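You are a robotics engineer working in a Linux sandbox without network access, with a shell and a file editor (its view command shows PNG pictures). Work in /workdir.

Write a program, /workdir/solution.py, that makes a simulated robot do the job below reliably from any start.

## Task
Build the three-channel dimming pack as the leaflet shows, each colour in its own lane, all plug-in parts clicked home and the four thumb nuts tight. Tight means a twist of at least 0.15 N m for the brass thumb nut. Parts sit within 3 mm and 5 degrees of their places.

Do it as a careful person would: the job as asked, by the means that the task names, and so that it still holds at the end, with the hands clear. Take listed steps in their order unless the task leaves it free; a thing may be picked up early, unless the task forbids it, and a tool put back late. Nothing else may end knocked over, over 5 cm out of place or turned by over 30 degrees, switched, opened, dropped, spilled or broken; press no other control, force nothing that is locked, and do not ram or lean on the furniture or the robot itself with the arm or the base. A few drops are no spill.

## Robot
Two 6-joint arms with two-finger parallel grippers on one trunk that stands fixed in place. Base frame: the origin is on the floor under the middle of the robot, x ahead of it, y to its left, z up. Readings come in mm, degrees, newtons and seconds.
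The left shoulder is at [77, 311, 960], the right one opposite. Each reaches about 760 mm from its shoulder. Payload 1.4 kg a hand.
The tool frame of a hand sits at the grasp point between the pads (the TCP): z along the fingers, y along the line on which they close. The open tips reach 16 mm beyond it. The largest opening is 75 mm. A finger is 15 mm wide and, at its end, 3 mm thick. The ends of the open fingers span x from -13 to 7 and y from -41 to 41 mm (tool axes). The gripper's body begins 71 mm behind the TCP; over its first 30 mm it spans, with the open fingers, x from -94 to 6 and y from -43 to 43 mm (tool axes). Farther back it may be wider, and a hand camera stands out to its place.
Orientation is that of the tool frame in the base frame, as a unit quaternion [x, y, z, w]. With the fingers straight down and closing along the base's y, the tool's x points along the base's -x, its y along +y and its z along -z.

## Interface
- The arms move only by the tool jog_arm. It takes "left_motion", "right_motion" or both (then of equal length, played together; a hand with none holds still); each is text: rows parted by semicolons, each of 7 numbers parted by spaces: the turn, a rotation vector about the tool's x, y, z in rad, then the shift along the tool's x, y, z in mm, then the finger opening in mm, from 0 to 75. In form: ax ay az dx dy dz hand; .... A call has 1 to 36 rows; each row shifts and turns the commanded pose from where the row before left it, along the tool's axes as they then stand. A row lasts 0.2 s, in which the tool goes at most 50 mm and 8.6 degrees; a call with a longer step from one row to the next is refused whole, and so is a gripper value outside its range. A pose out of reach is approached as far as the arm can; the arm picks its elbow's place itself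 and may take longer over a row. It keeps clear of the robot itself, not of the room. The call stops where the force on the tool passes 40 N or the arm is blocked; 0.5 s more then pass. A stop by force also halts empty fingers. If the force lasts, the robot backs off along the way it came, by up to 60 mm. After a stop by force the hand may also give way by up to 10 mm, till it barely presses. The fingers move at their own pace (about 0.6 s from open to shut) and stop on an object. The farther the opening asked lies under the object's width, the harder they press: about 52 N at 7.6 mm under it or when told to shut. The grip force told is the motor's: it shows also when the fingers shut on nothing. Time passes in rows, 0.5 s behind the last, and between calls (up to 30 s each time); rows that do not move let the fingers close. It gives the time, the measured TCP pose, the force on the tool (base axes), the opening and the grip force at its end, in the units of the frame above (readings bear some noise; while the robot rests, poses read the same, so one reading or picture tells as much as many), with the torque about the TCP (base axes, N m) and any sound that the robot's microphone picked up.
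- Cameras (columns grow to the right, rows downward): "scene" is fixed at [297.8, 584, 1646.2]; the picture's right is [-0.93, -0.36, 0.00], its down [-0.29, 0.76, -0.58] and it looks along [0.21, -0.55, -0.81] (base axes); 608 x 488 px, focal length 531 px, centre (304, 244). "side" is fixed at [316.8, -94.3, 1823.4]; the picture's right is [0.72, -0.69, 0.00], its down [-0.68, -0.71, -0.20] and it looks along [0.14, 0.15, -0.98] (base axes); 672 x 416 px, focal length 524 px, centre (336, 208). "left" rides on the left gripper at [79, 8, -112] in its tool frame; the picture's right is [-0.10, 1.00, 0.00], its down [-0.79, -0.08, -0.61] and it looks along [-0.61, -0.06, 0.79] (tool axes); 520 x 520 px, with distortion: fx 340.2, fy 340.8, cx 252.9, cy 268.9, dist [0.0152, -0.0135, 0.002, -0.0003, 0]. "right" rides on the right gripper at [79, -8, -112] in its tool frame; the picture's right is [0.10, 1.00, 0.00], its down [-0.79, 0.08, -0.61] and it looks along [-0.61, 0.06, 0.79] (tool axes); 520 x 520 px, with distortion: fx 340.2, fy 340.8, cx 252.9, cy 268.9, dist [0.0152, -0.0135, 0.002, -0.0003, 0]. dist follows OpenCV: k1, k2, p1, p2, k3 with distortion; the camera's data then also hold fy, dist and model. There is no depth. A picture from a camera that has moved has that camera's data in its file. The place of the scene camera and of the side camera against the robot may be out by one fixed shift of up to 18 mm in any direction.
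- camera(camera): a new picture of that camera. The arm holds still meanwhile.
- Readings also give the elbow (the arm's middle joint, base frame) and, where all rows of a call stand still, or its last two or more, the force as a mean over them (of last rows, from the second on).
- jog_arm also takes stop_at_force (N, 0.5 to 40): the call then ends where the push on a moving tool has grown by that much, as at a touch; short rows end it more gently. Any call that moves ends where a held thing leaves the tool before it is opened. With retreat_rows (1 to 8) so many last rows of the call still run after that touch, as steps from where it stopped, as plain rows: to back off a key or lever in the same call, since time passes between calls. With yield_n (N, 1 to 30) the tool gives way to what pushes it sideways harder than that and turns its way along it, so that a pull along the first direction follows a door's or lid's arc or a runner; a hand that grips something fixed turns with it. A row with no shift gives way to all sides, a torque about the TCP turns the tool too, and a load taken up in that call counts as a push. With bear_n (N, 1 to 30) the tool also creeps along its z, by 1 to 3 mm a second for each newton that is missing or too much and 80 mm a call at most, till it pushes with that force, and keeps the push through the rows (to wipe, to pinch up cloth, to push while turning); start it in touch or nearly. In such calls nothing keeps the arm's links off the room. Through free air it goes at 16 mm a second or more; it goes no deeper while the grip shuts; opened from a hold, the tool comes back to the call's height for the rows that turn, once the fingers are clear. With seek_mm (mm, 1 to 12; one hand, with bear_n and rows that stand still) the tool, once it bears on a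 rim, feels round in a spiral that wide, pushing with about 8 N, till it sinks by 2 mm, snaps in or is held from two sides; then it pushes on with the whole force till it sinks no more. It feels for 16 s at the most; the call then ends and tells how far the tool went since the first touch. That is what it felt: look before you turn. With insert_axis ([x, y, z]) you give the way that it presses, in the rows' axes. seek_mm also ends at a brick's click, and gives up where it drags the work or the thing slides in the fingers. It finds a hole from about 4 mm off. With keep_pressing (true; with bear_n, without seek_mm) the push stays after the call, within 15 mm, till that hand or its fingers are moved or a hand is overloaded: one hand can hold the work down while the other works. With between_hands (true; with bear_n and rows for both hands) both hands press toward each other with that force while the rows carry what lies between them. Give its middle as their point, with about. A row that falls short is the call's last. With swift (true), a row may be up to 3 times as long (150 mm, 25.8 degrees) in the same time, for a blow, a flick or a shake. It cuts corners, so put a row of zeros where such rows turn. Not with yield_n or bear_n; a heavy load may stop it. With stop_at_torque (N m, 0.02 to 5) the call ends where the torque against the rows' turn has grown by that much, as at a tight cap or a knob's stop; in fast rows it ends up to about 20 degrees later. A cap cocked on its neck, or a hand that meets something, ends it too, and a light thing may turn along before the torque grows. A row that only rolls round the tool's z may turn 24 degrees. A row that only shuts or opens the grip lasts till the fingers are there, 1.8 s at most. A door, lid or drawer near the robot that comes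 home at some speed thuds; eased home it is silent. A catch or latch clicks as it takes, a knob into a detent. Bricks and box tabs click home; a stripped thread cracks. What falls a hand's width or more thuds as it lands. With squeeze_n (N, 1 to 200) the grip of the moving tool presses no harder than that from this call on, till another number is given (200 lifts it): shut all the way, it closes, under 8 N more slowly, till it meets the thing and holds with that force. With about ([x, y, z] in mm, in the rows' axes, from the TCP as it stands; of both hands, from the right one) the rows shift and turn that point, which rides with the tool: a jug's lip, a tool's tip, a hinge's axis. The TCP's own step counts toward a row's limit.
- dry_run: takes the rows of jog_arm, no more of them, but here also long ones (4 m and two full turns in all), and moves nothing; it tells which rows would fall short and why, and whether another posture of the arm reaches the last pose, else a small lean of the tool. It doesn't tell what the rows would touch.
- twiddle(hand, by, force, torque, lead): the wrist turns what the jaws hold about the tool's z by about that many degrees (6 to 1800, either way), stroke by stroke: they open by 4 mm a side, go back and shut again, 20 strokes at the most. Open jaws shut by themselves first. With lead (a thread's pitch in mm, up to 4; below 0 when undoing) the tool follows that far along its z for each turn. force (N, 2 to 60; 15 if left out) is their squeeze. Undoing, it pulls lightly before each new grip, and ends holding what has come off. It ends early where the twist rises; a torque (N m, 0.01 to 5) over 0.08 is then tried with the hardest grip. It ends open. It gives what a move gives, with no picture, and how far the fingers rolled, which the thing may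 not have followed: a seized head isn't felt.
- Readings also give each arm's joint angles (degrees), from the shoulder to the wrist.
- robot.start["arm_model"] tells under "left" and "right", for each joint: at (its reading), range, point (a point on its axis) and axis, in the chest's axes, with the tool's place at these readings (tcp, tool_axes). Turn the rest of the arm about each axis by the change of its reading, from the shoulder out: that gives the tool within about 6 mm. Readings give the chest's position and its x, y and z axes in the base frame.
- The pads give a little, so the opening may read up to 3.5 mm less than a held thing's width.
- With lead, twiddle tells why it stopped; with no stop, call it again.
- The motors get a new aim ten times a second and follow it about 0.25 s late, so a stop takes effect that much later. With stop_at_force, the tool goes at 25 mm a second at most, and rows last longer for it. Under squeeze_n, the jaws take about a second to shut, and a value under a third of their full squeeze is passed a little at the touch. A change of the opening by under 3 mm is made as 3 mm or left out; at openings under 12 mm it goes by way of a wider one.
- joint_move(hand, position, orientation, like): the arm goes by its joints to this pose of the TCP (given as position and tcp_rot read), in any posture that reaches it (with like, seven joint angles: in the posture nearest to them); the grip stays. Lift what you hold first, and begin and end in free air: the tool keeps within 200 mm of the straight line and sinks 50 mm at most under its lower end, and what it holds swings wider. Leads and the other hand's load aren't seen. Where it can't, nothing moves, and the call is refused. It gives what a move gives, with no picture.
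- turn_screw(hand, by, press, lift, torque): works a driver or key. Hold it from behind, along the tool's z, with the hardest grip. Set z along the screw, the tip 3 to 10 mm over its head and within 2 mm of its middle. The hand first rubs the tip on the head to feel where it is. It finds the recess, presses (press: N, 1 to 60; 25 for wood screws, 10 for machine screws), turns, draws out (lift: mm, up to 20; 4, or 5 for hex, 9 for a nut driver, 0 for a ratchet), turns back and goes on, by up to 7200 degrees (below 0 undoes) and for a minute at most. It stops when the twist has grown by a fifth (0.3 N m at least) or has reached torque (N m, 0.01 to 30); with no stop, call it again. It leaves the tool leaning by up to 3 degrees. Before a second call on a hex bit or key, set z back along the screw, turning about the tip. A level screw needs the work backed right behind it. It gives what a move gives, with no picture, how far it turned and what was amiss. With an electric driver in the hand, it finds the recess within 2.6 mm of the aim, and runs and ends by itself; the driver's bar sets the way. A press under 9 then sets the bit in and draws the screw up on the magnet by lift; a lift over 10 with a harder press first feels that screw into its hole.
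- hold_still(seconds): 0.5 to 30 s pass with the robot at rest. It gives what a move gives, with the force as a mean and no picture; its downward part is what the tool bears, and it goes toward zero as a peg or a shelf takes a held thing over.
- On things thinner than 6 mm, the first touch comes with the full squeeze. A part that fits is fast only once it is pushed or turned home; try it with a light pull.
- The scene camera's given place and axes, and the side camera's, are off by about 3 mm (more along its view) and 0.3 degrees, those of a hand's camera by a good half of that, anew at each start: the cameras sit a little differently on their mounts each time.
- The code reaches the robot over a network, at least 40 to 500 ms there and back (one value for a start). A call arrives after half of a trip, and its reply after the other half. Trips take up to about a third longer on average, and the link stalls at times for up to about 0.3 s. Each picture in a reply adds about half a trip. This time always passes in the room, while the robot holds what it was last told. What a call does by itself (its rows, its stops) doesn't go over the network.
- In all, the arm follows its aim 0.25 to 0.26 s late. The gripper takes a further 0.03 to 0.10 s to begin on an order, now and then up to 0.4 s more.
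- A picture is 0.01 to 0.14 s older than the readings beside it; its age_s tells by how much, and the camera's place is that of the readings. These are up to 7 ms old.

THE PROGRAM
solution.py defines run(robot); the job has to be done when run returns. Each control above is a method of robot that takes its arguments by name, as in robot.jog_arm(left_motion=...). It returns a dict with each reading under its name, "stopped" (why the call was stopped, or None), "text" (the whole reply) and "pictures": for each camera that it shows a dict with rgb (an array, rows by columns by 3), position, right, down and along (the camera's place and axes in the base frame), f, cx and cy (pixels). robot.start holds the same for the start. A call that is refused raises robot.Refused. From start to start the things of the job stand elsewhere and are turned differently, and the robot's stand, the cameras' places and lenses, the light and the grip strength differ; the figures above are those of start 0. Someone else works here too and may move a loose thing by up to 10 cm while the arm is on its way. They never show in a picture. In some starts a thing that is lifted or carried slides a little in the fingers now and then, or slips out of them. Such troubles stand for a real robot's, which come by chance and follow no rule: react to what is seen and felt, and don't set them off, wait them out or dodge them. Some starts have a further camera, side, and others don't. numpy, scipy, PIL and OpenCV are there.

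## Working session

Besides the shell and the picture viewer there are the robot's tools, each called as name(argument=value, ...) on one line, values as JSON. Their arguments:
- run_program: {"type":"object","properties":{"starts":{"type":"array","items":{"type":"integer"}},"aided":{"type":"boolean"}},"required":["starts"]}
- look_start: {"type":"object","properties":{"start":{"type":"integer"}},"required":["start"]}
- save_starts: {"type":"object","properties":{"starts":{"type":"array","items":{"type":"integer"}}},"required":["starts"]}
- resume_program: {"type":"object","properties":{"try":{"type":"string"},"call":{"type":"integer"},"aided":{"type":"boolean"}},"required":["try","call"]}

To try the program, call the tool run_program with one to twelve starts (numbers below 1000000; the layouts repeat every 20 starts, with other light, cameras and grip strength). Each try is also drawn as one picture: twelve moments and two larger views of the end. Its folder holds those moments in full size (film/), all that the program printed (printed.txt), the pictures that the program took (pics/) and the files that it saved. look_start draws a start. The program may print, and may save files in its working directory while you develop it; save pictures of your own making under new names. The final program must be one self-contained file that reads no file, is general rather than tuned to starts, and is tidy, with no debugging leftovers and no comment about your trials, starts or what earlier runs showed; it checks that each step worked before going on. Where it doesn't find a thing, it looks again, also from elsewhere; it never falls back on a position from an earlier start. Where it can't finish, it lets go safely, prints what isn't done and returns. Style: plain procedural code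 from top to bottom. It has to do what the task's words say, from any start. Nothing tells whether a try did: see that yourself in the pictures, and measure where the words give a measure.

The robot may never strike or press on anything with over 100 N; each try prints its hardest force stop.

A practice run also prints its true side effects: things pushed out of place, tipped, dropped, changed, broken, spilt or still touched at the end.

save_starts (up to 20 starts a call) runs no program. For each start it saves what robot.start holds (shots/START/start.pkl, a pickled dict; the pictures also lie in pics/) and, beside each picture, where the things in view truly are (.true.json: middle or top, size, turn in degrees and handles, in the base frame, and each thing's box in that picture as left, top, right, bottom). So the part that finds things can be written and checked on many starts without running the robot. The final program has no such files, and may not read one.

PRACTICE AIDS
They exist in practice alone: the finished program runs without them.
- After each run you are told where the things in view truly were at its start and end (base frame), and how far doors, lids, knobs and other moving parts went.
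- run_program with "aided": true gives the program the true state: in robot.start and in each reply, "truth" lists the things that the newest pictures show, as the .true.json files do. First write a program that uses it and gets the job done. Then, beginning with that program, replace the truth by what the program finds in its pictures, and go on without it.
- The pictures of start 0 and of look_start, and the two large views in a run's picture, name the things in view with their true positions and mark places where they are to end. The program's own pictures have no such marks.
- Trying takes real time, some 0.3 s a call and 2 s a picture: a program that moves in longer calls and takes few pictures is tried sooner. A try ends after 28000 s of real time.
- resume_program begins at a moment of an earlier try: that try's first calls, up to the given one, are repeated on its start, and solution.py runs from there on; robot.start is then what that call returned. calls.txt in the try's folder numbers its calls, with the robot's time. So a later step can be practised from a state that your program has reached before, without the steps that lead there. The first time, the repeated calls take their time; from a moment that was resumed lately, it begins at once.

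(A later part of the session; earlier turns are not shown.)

```bash
cd /workdir; cat src/65_find* src/68_stock*
```

```text
# ---------------------------------------------------------------------------------------------------- recognising parts

HIDDEN = 9
OUTWARD = circle(1, 0, count=16)[:, :2]
LIES = np.array([about(2, yaw * DEG) @ Rotation.align_vectors([UP], [unit(np.array(up, float))])[0].as_matrix()
                 for up in itertools.product((0, 1), (0, 1), (1, 0, -1)) if any(up) for yaw in range(0, 360, 30)])


def colour_labels(view):
    """For each pixel 1 + the index of its colour, 0 for mat and wood, or HIDDEN where the hand is."""
    if 'labels' not in view:
        red, green, blue = np.moveaxis(view['image'] / np.float32(state[view['hand']]['grey']) + .025, -1, 0)
        warm, cool = np.log(red / green), np.log(blue / green)
        masks = dict(white=(cool > -.38) & (np.abs(warm - .11) < .14) & ((cool - warm < -.2) & (green > .3) | (green > 1.35)),
                     yellow=(cool < np.maximum(-.3 - 1.25 * warm, -.85)) & (warm > -.15), blue=cool > .2,
                     red=warm > .25 - .8 * np.minimum(cool, 0), green=(warm < -.2) & (cool < .08))
        view['labels'] = np.zeros(warm.shape, np.uint8)
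        for colour, mask in masks.items():
            mask = cv2.medianBlur(np.uint8(mask), 3)
            for way, size in ((cv2.MORPH_OPEN, 5 if colour == 'white' else 3), (cv2.MORPH_CLOSE, 3)):
                mask = cv2.morphologyEx(mask, way, np.ones((size, size)))
            view['labels'][mask > 0] = 1 + COLOURS.index(colour)
        paint_out(view, view['labels'], [(gripper_shape(round(view['gap']))['solids'], view['tool'])], 3)
    return view['labels']


def paint_out(view, labels, things, margin):
    """Marks the (solids, pose) things, and so many pixels round them, as hidden."""
    for solids, pose in things:
        for points in solids:
            points = carry(pose, points)
            if ((points - view['camera'][:3, 3]) @ view['camera'][:3, 2]).min() > 5:
                outline = cv2.convexHull(np.clip(project(view, points), -3000, 3000).round().astype(np.int32))
                cv2.fillConvexPoly(labels, outline, HIDDEN)
                cv2.polylines(labels, [outline], True, HIDDEN, 2 * margin + 1)
    return labels


def labels_at(view, labels, points):
    pixels = project(view, points).round().astype(int)
    inside = ((pixels > 1) & (pixels < np.array(labels.shape[::-1]) - 2)).all(-1)
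    return np.where(inside, labels[pixels[..., 1] * inside, pixels[..., 0] * inside], HIDDEN)


def outline_map(view, colour, others):
    """Signed distance to the outline of a colour's patches, its slopes, and where something else may hide that outline."""
    labels = paint_out(view, colour_labels(view).copy(), others, 0)
    own = np.uint8(labels == 1 + COLOURS.index(colour))
    hidden = cv2.dilate(np.uint8((labels > 0) & (own == 0)), np.ones((5, 5)))
    hidden[[0, 1, -2, -1]] = hidden[:, [0, 1, -2, -1]] = 1
    for outline in cv2.findContours(own, cv2.RETR_CCOMP, cv2.CHAIN_APPROX_SIMPLE)[0]:
        if cv2.contourArea(outline) < 500:
            cv2.fillPoly(own, [outline], 1)
    outside, inside = (np.minimum(cv2.distanceTransform(mask, cv2.DIST_L2, 5), 99) for mask in (1 - own, own))
    distance = cv2.GaussianBlur(outside - inside + own - .5, (0, 0), 1)
    return np.dstack([distance, *np.gradient(distance)[::-1], np.float32(hidden)])


def fit_outlines(views, maps, body, poses, prior):
    """Slides many poses of a convex body onto the outlines. Gives poses, each view's shifts and misfits, best first."""
    start, shifts = poses, np.zeros((len(poses), len(views), 3))
    firmness = np.diag(np.r_[np.zeros(6), np.full(3 * len(views), VIEW_SHIFT ** -2 if len(views) > 1 else 1e4)])
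    firmness[:6, :6] = np.linalg.inv(prior)
    for stage, blur in enumerate((16, 12, 9, 7, 5, 4, 3, 3, 2.5, 2, 2, 1.5, 1.5, 1.5)):
        moves, errors, seen = [], [], []
        for k, (view, outlines) in enumerate(zip(views, maps)):
            corners = carry(poses, body)
            tips = (project(view, corners) @ OUTWARD.T).argmax(1)
            tips = np.take_along_axis(corners, tips[..., None], 1)
            points = np.concatenate([(tips * share + np.roll(tips, 1, 1) * (1 - share)) for share in (.2, .5, .8)], 1)
            local = carry(inverse(view['camera']), points + shifts[:, k, None])
            found = sample(outlines, project(view, points + shifts[:, k, None]))
            pull = np.concatenate([found[..., 1:3], -(found[..., 1:3] * local[..., :2]).sum(-1, keepdims=True) / local[..., 2:]], -1)
            pull = pull * view['focal'][0] / local[..., 2:] @ view['camera'][:3, :3].T
            moves.append(np.concatenate([pull, np.cross(points - poses[:, None, :3, 3], pull),
                                         np.kron(np.arange(len(views)) == k, pull)], -1))
            errors.append(found[..., 0])
            seen.append((found[..., 3] < .5) * np.tile(np.linalg.norm(tips - np.roll(tips, 1, 1), axis=-1) + 2, 3))
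            seen[-1] /= np.tile(np.linalg.norm(tips - np.roll(tips, 1, 1), axis=-1) + 2, 3).sum(1, keepdims=True)
        moves, errors, seen = (np.concatenate(column, 1) for column in (moves, errors, seen))
        nearness = 1 / (1 + (errors / blur) ** 2)
        misfit = .5 + (seen * (.5 - nearness)).sum(1) / len(views) + .004 * (shifts ** 2).sum(-1).mean(1)
        weighted = np.swapaxes(moves * (40 * seen * nearness ** 2 / blur ** 2)[..., None], 1, 2)
        home = np.hstack([step_between(poses, start), -shifts.reshape(len(poses), -1)])
        damping = np.diag(np.r_[np.zeros(3), np.full(3, 1e4 if stage < 2 else 4), np.zeros(3 * len(views))])
        steps = np.linalg.solve(weighted @ moves + firmness + damping, (home @ firmness)[..., None] - weighted @ errors[..., None])[..., 0]
        order = np.argsort(misfit)[:None if stage < 5 else 50]
        poses, shifts, start = nudged(poses, steps[:, :6])[order], (shifts + steps[:, 6:].reshape(shifts.shape))[order], start[order]
    return poses, shifts, misfit[order]


def shifted(views, shifts):
    return [dict(view, camera=frame(-shift) @ view['camera'], tool=frame(-shift) @ view['tool']) for view, shift in zip(views, shifts)]


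def common_shift(views, point, shifts):
    """The one shift that best stands for the views' own, which count only across their lines of sight."""
    sights = unit(np.array([view['camera'][:3, 3] for view in views]) - point)
    across = np.eye(3) - .97 * sights[:, :, None] * sights[:, None]
    return np.linalg.solve(across.sum(0), (across @ shifts[..., None]).sum(0))[:, 0]


def mark_evidence(views, name, pose, blockers):
    """From -1 to 1: whether the kind's marks show where the pose puts them. 0 where no view faces them."""
    votes, weights = [0.], [.15]
    for view, mark in itertools.product(views, KINDS[name]['marks']):
        spot = carry(pose, [mark])
        facing = unit(view['camera'][:3, 3] - spot[0]) @ pose[:3, 2] * np.sign(mark[2])
        if facing > .2 and in_sight(view, spot, blockers)[0]:
            face = [0, 0, np.clip(mark[2], -12 if name == 'dimmer' else -99, 12 if name == 'dimmer' else 99)]
            around = face + circle(1, 0, count=12) * np.where(KINDS[name]['round'], 5.5, KINDS[name]['size'] / 2 - 2.5)
            plain = np.median(np.log(sample(view['image'], project(view, carry(pose, around))) + 8), 0)
            near = np.log(sample(view['image'], project(view, carry(pose, mark + circle(.8, 0, count=6)))) + 8)
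            votes.append(np.clip((np.abs(near - plain).max() - .42) / .2, -1, 1))
            weights.append(min(facing, .5) ** 2 * 4)
    return float(np.dot(votes, weights) / sum(weights))


def ground_under(point):
    """Height of the mat or the table under a point."""
    local = carry(inverse(state['station']), [point])[0, :2]
    on_mat = ((local > MAT[:, :2].min(0)) & (local < MAT[:, :2].max(0))).all()
    return BOARD_Z - (MAT_DROP if on_mat else TABLE_DROP)


def levelled(name, pose, within=7 * DEG):
    """The pose with a face, or a round body's side, made level; None if it leans more than that."""
    up = pose[2, :3]
    if KINDS[name]['round'] and abs(up[2]) < .7:
        target = unit(up * [1, 1, 0])
    else:
        target = np.sign(up) * (np.arange(3) == np.abs(up).argmax())
    axis = np.cross(target, up)
    return pose @ frame(turn=rotation(unit(axis) * math.asin(np.linalg.norm(axis)))) if up @ target > math.cos(within) else None


def same_lie(name, first, second):
    alike = np.abs((first[:3, :3] * second[:3, :3]).sum(0)) > .94
    return first[:3, 2] @ second[:3, 2] > .94 and (KINDS[name]['round'] or alike.all()) and np.linalg.norm(first[:3, 3] - second[:3, 3]) < 6


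def blockers_of(part=None):
    return [(CASE, state['case'])] + [(other['shape'], other['pose']) for other in state['parts'] if other is not part]


def rising_past(blockers, point):
    """The solids of the blockers that reach about as high as a point, with their poses."""
    return [([points for points in shape['solids'] if carry(pose, points)[:, 2].max() > point[2] - 5], pose)
            for shape, pose in blockers]


def identify(views, colour, point, names):
    """The likeliest part of that colour near the point, as a dict with its kind, pose and score."""
    views = sorted((view for view in views if labels_at(view, colour_labels(view), point) != HIDDEN),
                   key=lambda view: np.linalg.norm(view['camera'][:3, 3] - point))[:6]
    if len(views) < 2:
        return None
    others = [(shape, pose) for shape, pose in blockers_of() if np.linalg.norm(pose[:3, 3] - point) < np.abs(shape['corners']).max() + 80]
    maps = [outline_map(view, colour, rising_past(others, point)) for view in views]
    options = []
    for name in names:
        kept = []
        for pose, shifts, misfit in zip(*fit_outlines(views, maps, KINDS[name]['body'], frame(point, LIES), spread(10, 40))):
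            if len(kept) < 8 and not any(same_lie(name, pose, other) for *_, other in kept):
                kept.append((misfit, name, shifts, pose))
        options += kept
    options.sort(key=lambda option: option[0])
    found = []
    for misfit, name, shifts, pose in [option for option in options if option[0] < options[0][0] + .15][:8]:
        shape, level = KINDS[name]['shape'], levelled(name, pose, 12 * DEG)
        for start, lean in [(pose, 4)] + ([] if level is None else [(level, .3)]):
            fit = fit_edges(shifted(views, shifts), shape, start, spread(1, (lean, lean, 3)), others, (3, 2.5), 6)
            marks = mark_evidence(shifted(views, shifts + fit['shifts']), name, fit['pose'], others)
            placed = frame(common_shift(views, point, shifts + fit['shifts'])) @ fit['pose']
            sunk = ground_under(placed[:3, 3]) - carry(placed, shape['corners'])[:, 2].min()
            resting = lean < 1 and -4 < sunk < 7
            placed = raised(placed, max(.5 * sunk * resting, sunk - 1))
            found.append(dict(kind=name, colour=colour, shape=shape, pose=placed, resting=resting,
                              #D marks=marks, misfit=misfit, match=fit['match'], sunk=sunk,
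                              score=fit['match'] - misfit + .15 * marks + .06 * resting - .02 * max(sunk - 4, 0)))
    found.sort(key=lambda part: -part['score'])
    rivals = [part['score'] for part in found if part['kind'] != found[0]['kind'] or part['pose'][:3, 2] @ found[0]['pose'][:3, 2] < .8]
    return dict(found[0], lead=found[0]['score'] - max(rivals, default=-1))


def strange_spots(views, grid, known, open_floor=True):
    """Points of a grid, with their colours, where the views agree on something that is not known yet. Clearest first."""
    points = grid.reshape(-1, 3)
    votes = np.zeros((HIDDEN + 1, len(points)), np.float32)
    for view in views:
        votes[labels_at(view, paint_out(view, colour_labels(view).copy(), known, 4), points), np.arange(len(points))] += 1
    spots = []
    for index, colour in enumerate(COLOURS):
        share = open_floor * (votes[index + 1] / (votes[:HIDDEN].sum(0) + .7)).reshape(grid.shape[:3])
        share = cv2.GaussianBlur(share, (0, 0), .8).ravel() * bool(missing(colour))
        places, share = points[share > .42], share[share > .42]
        while len(places):
            middle = places[share.argmax()]
            for _ in range(4):
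                near = np.linalg.norm(places - middle, axis=1) < (13 if colour == 'yellow' else 20)
                middle = np.average(places[near], 0, (share[near] - .4) ** 2)
            spots.append((share.max() + near.sum() / 500, colour, middle))
            rest = (np.linalg.norm((places - middle)[:, :2], axis=1) > (17 if colour == 'yellow' else 25)) & (share < share.max())
            places, share = places[rest], share[rest]
    return [spot[1:] for spot in sorted(spots, key=lambda spot: -spot[0])]


def lattice(xs, ys, zs):
    return np.stack(np.meshgrid(np.arange(*xs, 4.), np.arange(*ys, 4.), zs, indexing='ij'), -1)


def spots_on_table(views):
    grid = lattice((-244, 230), (-500, 500), np.array([5, 16, 25, 34]) - TABLE_DROP)
    open_floor = (grid[..., 0] < 132) | (np.abs(grid[..., 1] + 10) > 255) & (grid[..., 1] < 430)
    known = [([block(136, 236, -MAT_DROP, RIM)], state['case'])] + obstacles()[2:]
    return strange_spots(views, carry(state['station'], grid), known, open_floor)


def spots_in_case(views):
    heights = np.array([8, 16]) + RIM + 3 if fitted_at(PLATE_SEAT) else np.array([7, 15, 23, 31, 39])
    grid = carry(state['case'], lattice((-68, 69), (-116, 117), heights))
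    return strange_spots(views, grid, rising_past(blockers_of(), grid[0, 0, 0]))


# ---------------------------------------------------------------------------------------------------- keeping stock

QUANTITIES = dict(outlet=3, fuse=3, dimmer=1, nut=4, lens=1, knob=1)


def parts_of(name, colour=None):
    return [part for part in state['parts'] if part['kind'] == name and colour in (None, part['colour'])]


def loose(parts):
    return [part for part in parts if not part.get('fitted')]


def fitted_at(seat):
    """The part that has been fitted at a seat of the case, or None."""
    place = (state['case'] @ seat)[:3, 3]
    return next((part for part in state['parts'] if part.get('fitted') and np.linalg.norm(part['pose'][:3, 3] - place) < 3), None)


def forget(part):
    state['parts'] = [other for other in state['parts'] if other is not part]


def missing(colour):
    """The kinds of which a part of this colour has not been found."""
    return [name for name in KINDS if colour in KINDS[name]['colours'] and len(parts_of(name, colour)) < QUANTITIES[name]]


def nearer_hand(point):
    return min(HANDS, key=lambda hand: np.linalg.norm(SHOULDER[hand] - point))


def close_views(hand, point, angles=((-55, 40), (0, 10), (55, 40)), distance=195):
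    take_turn(hand)
    views = [look_at(hand, point, bearing(hand, point) + turn * DEG, slant * DEG, distance, 75.) for turn, slant in angles]
    return [view for view in views if view]


def examine(colour, point, names):
    """Identifies a part from close by, with more views of its top where it could lie either way."""
    hand = nearer_hand(point)
    views = close_views(hand, point)
    part = identify(views, colour, point, names)
    for turn in (0, 180, 90, 270):
        if not part or part['score'] < -.15 or part['lead'] > .1 and part['score'] > .3:
            break
        top = part['pose'][:3, 2]
        view = look_at(hand, part['pose'][:3, 3], math.atan2(-top[1], -top[0]) + turn * DEG, 55 * DEG, 195, 75.)
        views += [view] if view else []
        part = identify(views, colour, part['pose'][:3, 3], names) or part
    #D log('  examined',part and brief(part),len(views),'views')
    return dict(part, examined=True) if part and part['score'] > 0 else None


def look_closely(part):
    """What a close look makes of a part that is only roughly known; None if nothing is there."""
    if part.get('examined'):
        return part
    forget(part)
    colour = part['colour']
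    names = [name for name in KINDS if name == part['kind'] or not part.get('staged') and colour in KINDS[name]['colours']
             and (name in missing(colour) or loose(parts_of(name, colour)))]
    found = examine(colour, part['pose'][:3, 3], names)
    if found and found['kind'] not in missing(colour):
        forget(min(loose(parts_of(found['kind'], colour)), key=lambda other: (other.get('examined', False), other['score'])))
    if found:
        state['parts'].append(dict(part, **found))
        return state['parts'][-1]


def take_stock(views, spots):
    """Adds the parts that are not known yet and lie at one of the spots."""
    for closely in (False, True):
        for colour, point in spots(views)[:12 if closely else 40]:
            taken = any(np.linalg.norm(part['pose'][:3, 3] - point) < 13 for part in state['parts'])
            if missing(colour) and not taken:
                part = examine(colour, point, missing(colour)) if closely else identify(views, colour, point, missing(colour))
                if part and (closely or part['score'] > .25 and (part['lead'] > .1 or part['kind'] != 'dimmer')):
                    state['parts'].append(part)
                    #D log('  found',brief(part))
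        if not any(map(missing, COLOURS)):
            return


def guess_plate(view):
    """Poses that the plate may have, judged by its red and blue rings."""
    eye, rings, guesses = view['camera'][:3, 3], {'red': [], 'blue': []}, []
    for colour in rings:
        mask = np.uint8(colour_labels(view) == 1 + COLOURS.index(colour))
        for outline in cv2.findContours(mask, cv2.RETR_LIST, cv2.CHAIN_APPROX_NONE)[0]:
            points = on_level(view, outline[:, 0], BOARD_Z + 15)
            radii = np.linalg.norm(points - points.mean(0), axis=1)
            if 13 < radii.mean() < 26 and radii.std() < 2.5:
                rings[colour].append(points.mean(0))
    for red, blue in itertools.product(*rings.values()):
        if 100 < np.linalg.norm(red - blue) < 155:
            middle = eye + ((red + blue) / 2 - eye) * 2 * LANES[0] / np.linalg.norm(red - blue)
            guesses.append(frame(middle, about(2, math.atan2(blue[0] - red[0], red[1] - blue[1]))) @ frame([35, 0, 0]))
    return guesses


def find_plate(views):
    fits = [fit_edges([view], PLATE, guess, prior, (), reaches, tries) for view in views for guess in guess_plate(view)
            for prior, reaches, tries in ((spread(4, 1), (10, 4, 2.5), 30), (spread(8, (6, 10, 2)), (24, 6, 2.5), 150))]
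    fit = max(fits, key=lambda fit: fit['match'] * min(fit['count'] / 300, 1), default=None)
    if fit and fit['match'] > .5:
        state['parts'].append(dict(kind='plate', colour='black', shape=PLATE, pose=fit['pose'], resting=False))
        state['rack'] = state['rack'] or [carry(inverse(state['station']) @ fit['pose'], block(132, 232, -20, -3))]
        #D log('  found',brief(state['parts'][-1]),fit['match'],fit['count'])


def survey(hand, spots):
    take_turn(hand)
    views = []
    for x, y, turn, slant in spots:
        point = carry(state['station'], [[x, y, -MAT_DROP]])[0]
        views.append(look_at(hand, point, bearing(hand, point) + turn * DEG, slant * DEG, 300, 75.))
    return [view for view in views if view]


def search():
    """Looks over the whole mat with both hands, and into the case if something is still missing then."""
    near, far = ((-165, -45, 25), (-165, 45, 25), (-70, 0, 5)), ((50, -35, 30), (50, 35, 30))
    views = survey('right', [(x, y, turn, slant) for y in (-330, -170) for x, turn, slant in near + far[:1]])
    views += survey('left', [(x, y, turn, slant) for y in (0, 170, 340) for x, turn, slant in near + far * (y > 0)])
    if not parts_of('plate'):
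        find_plate(views)
    take_stock(views, spots_on_table)
    if state['counted'] and (any(map(missing, COLOURS)) or not parts_of('plate')):
        middle = state['case'][:3, 3]
        views = close_views(nearer_hand(middle), middle, ((-60, 25), (0, 5), (0, 35), (60, 25)), 290)
        if not parts_of('plate'):
            find_plate(views)
        take_stock(views, spots_in_case)
    state['counted'] = len(state['parts'])
```

```bash
cd /workdir; cat src/70_grasp* src/75_handle*
```

```text
# ---------------------------------------------------------------------------------------------------- choosing grasps

PINCH = np.array([-1., 0., 8.])
PAD = np.array([[x, 0, z] for x in np.arange(-7.5, 6, 1.5) for z in np.arange(-9, 14, 1.5)])
HALF_TURN = frame(turn=about(2, np.array([0, math.pi])))
OPENING, APPROACH, NO = 9., 26., -1e3


def grasps_of(name):
    """Tool poses in a part's frame, with the widths gripped, a merit, and a family that tells axis and angle."""
    if ('grasps', name) not in state:
        size, is_round, found = KINDS[name]['size'], KINDS[name]['round'], []
        for axis in (1,) if is_round else (1, 0):
            half = np.array([3.5 if is_round else size[1 - axis] / 2, size[2] / 2])
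            offsets = [(u, 0, v) for u in np.arange(-6, 7, 2) for v in np.arange(-4, 5) * max(half[1] / 4, 2)]
            angles = np.repeat(np.arange(-180, 180, 4), len(offsets))
            poses = frame(np.tile(offsets, (90, 1)), tool_turn(0., angles * DEG)) @ frame(-PINCH)
            pads = carry(poses, PAD)[..., ::2]
            touch = (np.abs(pads) < half - .7).all(-1)
            share = touch.sum(1) * 1.5 ** 2 / min(170, 4 * (half - .7).prod())
            middle = (pads * touch[..., None]).sum(1) / np.maximum(touch.sum(1), 1)[:, None]
            merit = 2 * np.minimum(share, 1) - np.abs(middle) @ [.1, .03] - .4 * (size[axis] < 15)
            keep = share > .36
            found.append((frame(turn=about(2, (1 - axis) * math.pi / 2)) @ poses[keep], np.full(keep.sum(), size[axis]),
                          merit[keep], angles[keep] + 1000 * axis))
        state['grasps', name] = dict(zip(('poses', 'widths', 'merits', 'families'), map(np.concatenate, zip(*found))))
    return state['grasps', name]


def symmetries(name):
    return frame(turn=about(2, np.arange(0, 360, 12) * DEG)) if KINDS[name]['round'] else HALF_TURN


def room_at(poses, gaps, tops):
    """Clearance of the open hand at each pose, over a height map or else over level ground at height 0."""
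    room = np.zeros(len(poses))
    for gap in np.unique(gaps):
        points = hand_points(gap)
        for chunk in np.array_split(np.flatnonzero(gaps == gap), 1 + len(poses) // 2000):
            room[chunk] = clearance(tops, poses[chunk], points) if tops is not None else (poses[chunk, 2, :3] @ points.T).min(1) + poses[chunk, 2, 3]
    return room


def ease(hand, poses, gaps, tops, wanted=True):
    """How well the hand can take each pose: about 0 at best, NO where it can't. Without a hand, reach is not checked."""
    scores, gaps = np.full(poses.shape[:-2], NO), np.broadcast_to(gaps, poses.shape[:-2])
    able = (poses[..., 2, 2] < -.55) & (np.abs(poses[..., 2, 1]) < .8) & wanted
    slack = np.full(able.sum(), 99.)
    if hand:
        slack = np.minimum(joint_slack(hand, poses[able]), joint_slack(hand, raised(poses[able], APPROACH)))
    able[able], slack = slack > 2, slack[slack > 2]
    room = room_at(poses[able], gaps[able], tops)
    merit = -np.maximum(1 - slack / 12, 0) ** 2 - np.maximum(1 - room / 4, 0) - .8 * (1 + poses[able][:, 2, 2])
    scores[able] = np.where(room > 1.2, merit, NO)
    return scores


def ease_at_seat(hand, poses, gaps, tops, wanted):
    """The same where a part is fitted: there the camera should look from above, and the arm should be short."""
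    tilt = np.arcsin(-poses[..., 2, 0].clip(-1, 1)) / DEG
    reach = np.linalg.norm(poses[..., :2, 3] - SHOULDER[hand][:2], axis=-1)
    return ease(hand, poses, gaps, tops, wanted) - np.maximum((tilt - 12) / 20, 0) ** 2 - np.maximum((reach - 400) / 160, 0) ** 2


def best_of_families(scores, families, count):
    """Indices of the best feasible grasps, one of each family, spread over the families."""
    order = np.argsort(-scores)
    order = order[scores[order] > NO / 2]
    order = order[np.sort(np.unique(families[order], return_index=True)[1])]
    return order if len(order) <= count else order[np.sort(np.unique(families[order] // 16, return_index=True)[1])][:count]


def grounded(name, turn):
    """The part with that turn, its lowest point at height 0."""
    pose = frame(turn=turn)
    return raised(pose, -carry(pose, KINDS[name]['shape']['corners'])[..., 2].min(-1))


def setting_down(name, rest):
    """For each grasp: how well it sets the part down in a resting pose, and the tool's pose for that.

    Where the hand can't lean far enough, the part is let go a little tipped and falls the rest of the way.
    """
    grasps = grasps_of(name)
    axes = (rest @ grasps['poses'])[:, :3, 1]
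    tips = np.array([0, 3, -3, 6, -6, 9, -9, 12, -12, 15, -15])[:, None] * DEG
    turns = rotation((tips[..., None] * axes).reshape(-1, 3)).reshape(len(tips), -1, 3, 3) @ rest[:3, :3]
    tools = raised(grounded(name, turns), .6) @ grasps['poses']
    scores = ease(None, tools, grasps['widths'] + OPENING, None, np.abs(axes[:, 2]) < .1) - (tips / (11 * DEG)) ** 2
    return scores.max(0), np.take_along_axis(tools, scores.argmax(0)[None, :, None, None], 0)[0]


def free_places(part):
    """Frames on the mat, turned every way, with nothing close by."""
    spots = np.array([[x, y, -MAT_DROP] for x in np.arange(-170, 90, 26) for y in np.arange(-350, 350, 28)])
    spots = frame(carry(state['station'], spots))
    tops = height_map(obstacles([part]) + state['reserved'], 4)
    spots = spots[clearance(tops, spots, np.vstack([circle(radius, 1, count=16) for radius in (0, 14, 28)])) > 0]
    return (spots[:, None] @ frame(turn=about(2, np.arange(0, 360, 20) * DEG))).reshape(-1, 4, 4)


def plan_staging(part, now, rest, wanted, tops):
    """The best way to set the part down, in a resting pose, where a wanted grasp can take it up again."""
    grasps, places = grasps_of(part['kind']), free_places(part)
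    gaps = grasps['widths'] + OPENING
    setting, tools = setting_down(part['kind'], rest)
    takes, puts = np.full(len(places), NO), []
    for hand in HANDS:
        for turned in rest @ HALF_TURN:
            scores = wanted[hand] + grasps['merits'] + ease(None, turned @ grasps['poses'], gaps, None, wanted[hand] > NO / 2)
            for k in best_of_families(scores, grasps['families'], 5):
                takes = np.maximum(takes, scores[k] + ease(hand, places @ turned @ grasps['poses'][k], gaps[k], tops, takes < scores[k]))
    for hand in HANDS:
        scores = now[hand].max(0) + grasps['merits'] + setting
        for k in best_of_families(scores, grasps['families'], 6):
            total = scores[k] + takes + ease(hand, places @ tools[k], gaps[k], tops, takes > NO / 2)
            total -= np.linalg.norm(places[:, :3, 3] - part['pose'][:3, 3], axis=1) / 1500
            puts.append((total.max(), hand, k, places[total.argmax()]))
    score, hand, k, place = max(puts, key=lambda put: put[0], default=(NO,) * 4)
    if score < NO / 2:
        return None
    turned = symmetries(part['kind'])[now[hand][:, k].argmax()]
    return dict(score=score, hand=hand, turned=turned, grasp=grasps['poses'][k], width=grasps['widths'][k],
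                release=place @ tools[k] @ inverse(grasps['poses'][k]), rest=place @ rest)


def ways_to_take(name, pose, tops):
    """For each hand: how well each grasp takes the part up, for each of its symmetries.

    After a setback the scores are shuffled a little, so that another way gets its turn.
    """
    grasps, turns = grasps_of(name), symmetries(name)[:, None]
    whim = .3 * min(state['setbacks'], 3) * np.random.default_rng(state['setbacks']).normal(size=(2, 80))
    return {hand: ease(hand, pose @ turns @ grasps['poses'], grasps['widths'] + OPENING, tops)
            + whim[k, (grasps['families'] + 180) // 20] for k, hand in enumerate(HANDS)}


def plan_on_side(part, now, tops):
    """A way to lay the part on a side from which it can be stood upright."""
    name = part['kind']
    uprighting = dict.fromkeys(HANDS, setting_down(name, grounded(name, np.eye(3)))[0])
    plans = [plan_staging(part, now, grounded(name, about(axis, side * math.pi / 2)), uprighting, tops)
             for axis in ((1,) if KINDS[name]['round'] else (0, 1)) for side in (-1, 1)]
    return max(filter(None, plans), key=lambda plan: plan['score'], default=None)


def plan_aside(part):
    """A way to move a part to a free place, upright if that can be had.

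    Where no grasp fits, the part is taken farther from the robot than its middle, or askew so that the closing
    fingers turn it.
    """
    name, tops = part['kind'], height_map(obstacles([part]))
    steep = grasps_of(name)['poses'][:, 2, 2] < -.99
    twists = (0,) if KINDS[name]['round'] else (0, 15, -15, 30, -30)
    for shift, twist in sorted(itertools.product((0, 3, 6, 9), twists), key=lambda way: 4 * way[0] + abs(way[1])):
        turned = nudged(part['pose'], [0, 0, 0, 0, 0, twist * DEG])
        now = ways_to_take(name, frame([shift, 0, 0]) @ turned, tops)
        if max(scores.max() for scores in now.values()) < NO / 2:
            continue
        plan = (plan_staging(part, now, grounded(name, np.eye(3)), dict.fromkeys(HANDS, np.where(steep, 0, NO)), tops)
                or plan_on_side(part, now, tops)
                or plan_staging(part, now, grounded(name, turned[:3, :3]), dict.fromkeys(HANDS, 0. * steep), tops))
        if plan:
            held = turned @ plan['turned']
            return dict(plan, turned=inverse(part['pose']) @ held, grasp=frame(shift * held[0, :3]) @ plan['grasp'],
                        askew=shift + abs(twist) * KINDS[name]['size'].max() * DEG)


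def plan_move(part, seat):
    """How to bring a part to its seat, or a step nearer to it: a plan with a release pose is such a step."""
    name, grasps = part['kind'], grasps_of(part['kind'])
    turns, tops = symmetries(name)[:, None], height_map(obstacles([part]))
    now = ways_to_take(name, part['pose'], tops)
    on_axis = (np.abs(grasps['families'] - 1008) <= 12) & (np.abs(carry(grasps['poses'], [PINCH])[:, 0, 0]) < 1)
    there = {hand: ease_at_seat(hand, seat @ turns @ grasps['poses'], grasps['widths'] + 5, tops + 2 * (name in SOCKETS), on_axis | (name != 'nut'))
             for hand in HANDS}
    if name == 'nut':
        there = {hand: scores + np.minimum((scores > NO / 2).sum(0) - 13, 0) / 5 for hand, scores in there.items()}
    totals = {hand: now[hand].max(0) + there[hand].max(0) + grasps['merits'] for hand in HANDS}
    hand = max(HANDS, key=lambda hand: totals[hand].max())
    k = totals[hand].argmax()
    direct = dict(score=totals[hand][k], hand=hand, turned=turns[now[hand][:, k].argmax(), 0], grasp=grasps['poses'][k],
                  width=grasps['widths'][k], seat=seat @ turns[there[hand][:, k].argmax(), 0])
    ideal = max((there[hand] + grasps['merits']).max() for hand in HANDS)
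    if direct['score'] > -1.5 and there[hand][:, k].max() + grasps['merits'][k] > ideal - .9:
        return direct
    plan = plan_staging(part, now, grounded(name, np.eye(3)), {hand: there[hand].max(0) for hand in HANDS}, tops)
    if direct['score'] > -1.5 and not (plan and plan['score'] > 1 and not part.get('staged')):
        return direct
    plan = plan or plan_on_side(part, now, tops)
    return direct if direct['score'] > NO / 2 and (not plan or part.get('staged', 0) > 3) else plan


# ---------------------------------------------------------------------------------------------------- handling parts

RUN_UP, LIGHT_GRIP, FULL_GRIP = 18., 12, 200


def turned_spread(turn, covariance):
    """A covariance given in a frame's axes, in outer axes."""
    both = np.kron(np.eye(2), turn)
    return both @ covariance @ both.T


def refit(view, part, pose, *priors):
    """The pose at which one view shows a part, or None. Each further prior is looser, and has to fit clearly better."""
    others = [(shape, place) for shape, place in blockers_of(part)
              if np.linalg.norm(place[:3, 3] - pose[:3, 3]) < np.abs(shape['corners']).max() + 80]
    if part['kind'] == 'plate':
        fit = fit_edges([view], PLATE, pose, priors[-1], (), (14, 5, 2.5), 40)
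        #D log('    refit plate match %.2f n %d'%(fit['match'],fit['count']),step_between(pose,fit['pose'])/U6)
        return fit['pose'] if fit['match'] > .45 else None
    in_front = rising_past(others, pose[:3, 3]) if 'grip' not in part else []
    outlines, body, fits = [outline_map(view, part['colour'], in_front)], KINDS[part['kind']]['body'], []
    for rank, prior in enumerate(priors):
        guess = fit_outlines([view], outlines, body, pose[None], prior)[0][0]
        for fit in (fit_edges([view], part['shape'], pose, prior, others, (10, 4, 2.5), 24),
                    fit_edges([view], part['shape'], pose, prior, others, (4, 2.5), 1, guess)):
            misfit = fit_outlines([view], outlines, body, fit['pose'][None], spread(.01, .01))[2][0]
            fits.append(dict(fit, score=fit['match'] - misfit - .12 * rank))
    fit = max(fits, key=lambda fit: fit['score'])
    labels = labels_at(view, colour_labels(view), carry(fit['pose'], .6 * body))
    coloured = (labels == 1 + COLOURS.index(part['colour'])).sum() / max((labels != HIDDEN).sum(), 1)
    #D log('    refit',part['kind'],np.array([f['score'] for f in fits]),'match %.2f n %d col %.2f'%(fit['match'],fit['count'],coloured),step_between(pose,fit['pose'])/U6)
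    return fit['pose'] if fit['match'] > (.35 if coloured > .5 else .55) else None


def check_grip(view, doubt=.25):
    """Makes sure that the part is still held, and measures whether it has slid in the fingers.

    One view tells little about depth, so a change along the line of sight counts only together with one across it.
    """
    part, turn = state[view['hand']]['held'], view['tool'][:3, :3]
    if abs(view['gap'] - part['gap']) > 3:
        raise Trouble(f'the {part["kind"]} has slipped')
    steady = turned_spread(turn, spread(doubt, (.1, 2 * doubt, .1)))
    slid = turned_spread(turn, spread((1.5, doubt, 1.5), (.1, 6, .1))) + spread((0, 0, 3), 0)
    before = view['tool'] @ part['grip']
    pose = refit(view, part, before, steady, slid)
    if pose is not None:
        shift, sight = (pose - before)[:3, 3], unit((before - view['camera'])[:3, 3])
        depth = shift @ sight * sight
        trusted = 1 if np.linalg.norm(shift - depth) > 1.5 else .5 if doubt > .5 else 0
        part['grip'] = inverse(view['tool']) @ frame((trusted - 1) * depth) @ pose


def creep(hand, goal, within=.6, pace=.3):
    """Goes straight to a goal close by, and settles there."""
    for _ in range(3):
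        if np.linalg.norm(tool_pose(hand)[:3, 3] - goal[:3, 3]) > 3:
            follow(hand, straight(hand, tool_pose(hand), goal), pace, learn=.7)
    settle(hand, goal, within)
    #D log('    creep',step_between(tool_pose(hand),goal)/U6)


def pick(part, plan):
    """Takes a part up from where it lies."""
    hand, hold = plan['hand'], plan['turned'] @ plan['grasp']
    take_turn(hand)
    askew = plan.get('askew', 0)
    travel(hand, raised(part['pose'] @ hold, APPROACH), min(plan['width'] + OPENING + askew, 75.))
    doubt = spread((3, 3, 1), (.5, .5, 3)) if part['resting'] else spread((3, 3, 1.5), (2, 2, 3))
    pose = refit(look(hand), part, part['pose'], doubt)
    forget(part)
    if pose is None:
        raise Trouble(f'the {part["kind"]} is no longer there')
    creep(hand, raised(pose @ hold, APPROACH), 1.5)
    creep(hand, pose @ hold, .8)
    gap = set_gap(hand, 0, squeeze_n=LIGHT_GRIP if askew else FULL_GRIP)
    #D log('    shut',gap,'for',plan['width'],reading(hand,'grasp_force'))
    if not -4.5 < gap - plan['width'] < 2.5 + askew:
        raise Trouble(f'the fingers missed the {part["kind"]}')
    landed = carry(inverse(pose @ hold), [tool_pose(hand)[:3, 3]])[0]
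    part.update(pose=pose @ plan['turned'], grip=frame(-landed * [1, 0, 1]) @ inverse(plan['grasp']), gap=gap)
    state[hand]['held'] = part
    follow(hand, straight(hand, tool_pose(hand), raised(pose @ hold, APPROACH)), .3)
    check_grip(look(hand), .9)


def let_go(hand, pose, opening):
    """Opens the fingers, notes where the part stays, and draws the hand up."""
    part = state[hand].pop('held')
    del part['grip']
    part['pose'] = pose
    set_gap(hand, reading(hand, 'finger_gap') + opening)
    follow(hand, straight(hand, tool_pose(hand), raised(tool_pose(hand), APPROACH)), .3)
    state['parts'].append(part)


def set_down(plan):
    """Puts the held part on the mat, to be taken again in another way."""
    hand = plan['hand']
    part = state[hand]['held']
    travel(hand, raised(plan['release'] @ inverse(part['grip']), 14))
    check_grip(look(hand))
    creep(hand, raised(plan['release'] @ inverse(part['grip']), -1.2), 1.5)
    part.update(examined=False, staged=part.get('staged', 0) + 1, resting=True)
    let_go(hand, plan['rest'], OPENING + 3)


def deflection(hand, force, point, torque=(0, 0, 0)):
    """How far past their place the joints must be aimed to exert a force at a point, and a torque in N mm."""
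    return arm_jacobian(hand, read_joints(hand), point).T @ np.r_[force, torque] / STIFFNESS * 1.07


def move_case(pose):
    """Notes that the case, with all that is fitted to it, stands elsewhere."""
    pose = case_pose([*pose[:2, 3], rotation_vector(pose[:3, :3])[2]])
    for part in state['parts']:
        if part.get('fitted'):
            part['pose'] = pose @ inverse(state['case']) @ part['pose']
    state['case'] = pose


def see_case(view):
    """The pose at which a view shows the case, going by the plate once that is on."""
    held, plate = state[view['hand']].get('held'), fitted_at(PLATE_SEAT)
    blockers = blockers_of(plate)[1:] + ([(held['shape'], view['tool'] @ held['grip'])] if held else [])
    shape, place = (PLATE, PLATE_SEAT) if plate else (CASE, np.eye(4))
    for shift, reaches, tries in ((2.5, (10, 5, 3), 20), (8, (30, 8, 3), 150)):
        prior = spread((shift, shift, 2.5), (.4, .4, shift / 3))
        fit = fit_edges([view], shape, state['case'] @ place, prior, blockers, reaches, tries)
        #D log('    case match %.2f n %d'%(fit['match'],fit['count']),step_between(state['case']@place,fit['pose'])/U6)
        if fit['count'] > 60 and fit['match'] > .52:
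            move_case(fit['pose'] @ inverse(place))
            return fit['pose'] @ inverse(place)
    raise Trouble('the case could not be made out')


def come_down(hand, goal, bias, depth=0.):
    """Descends evenly on the goal, aimed off by a bias, and on past it by a depth."""
    joints = straight(hand, raised(nudged(goal, bias), RUN_UP), raised(nudged(goal, bias), -depth))
    top = readings_for(hand, raised(nudged(goal, bias), RUN_UP))
    lag = state[hand]['droop'] + FRICTION * np.clip((joints[-1] - top) / (.8 * DEG), -1, 1)
    rows = [paced(hand, [state[hand]['aim'], top + state[hand]['droop']], .4), paced(hand, np.vstack([top, joints]) + lag, .13)]
    if not play(hand, np.vstack(rows)):
        raise Trouble(f'the {hand} arm was stopped: {state["reply"]["stopped"]}')


def sight_seat(hand, seat):
    """Where one view shows a seat, and the step from there to the held part."""
    view = look(hand)
    check_grip(view)
    seen = (state['case'] if state[hand]['held']['kind'] == 'plate' else see_case(view)) @ seat
    return seen, step_between(seen, view['tool'] @ state[hand]['held']['grip'])


def line_up(hand, seat, height):
    """Rehearses the descent on a seat, by views that show both part and seat.

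    Gives the seat as these views place it, and the bias with which the tool has to be aimed.
    """
    part, seen, bias = state[hand]['held'], state['case'] @ seat, np.zeros(6)
    travel(hand, raised(seen, height + RUN_UP) @ inverse(part['grip']))
    for count in range(1, 6):
        goal = raised(seen, height + 3 * (count == 1)) @ inverse(part['grip'])
        come_down(hand, goal, bias)
        miss = step_between(tool_pose(hand), goal)
        bias += miss * (.9, .55, .45, .45, .45)[count - 1]
        now, off = sight_seat(hand, seat)
        seen = nudged(seen, step_between(seen, now) / min(count, 2))
        #D log('    line_up miss',miss/U6,'off',off/U6)
        if count > 1 and np.linalg.norm(miss[:2]) < 1.3:
            break
    return seen, bias
```

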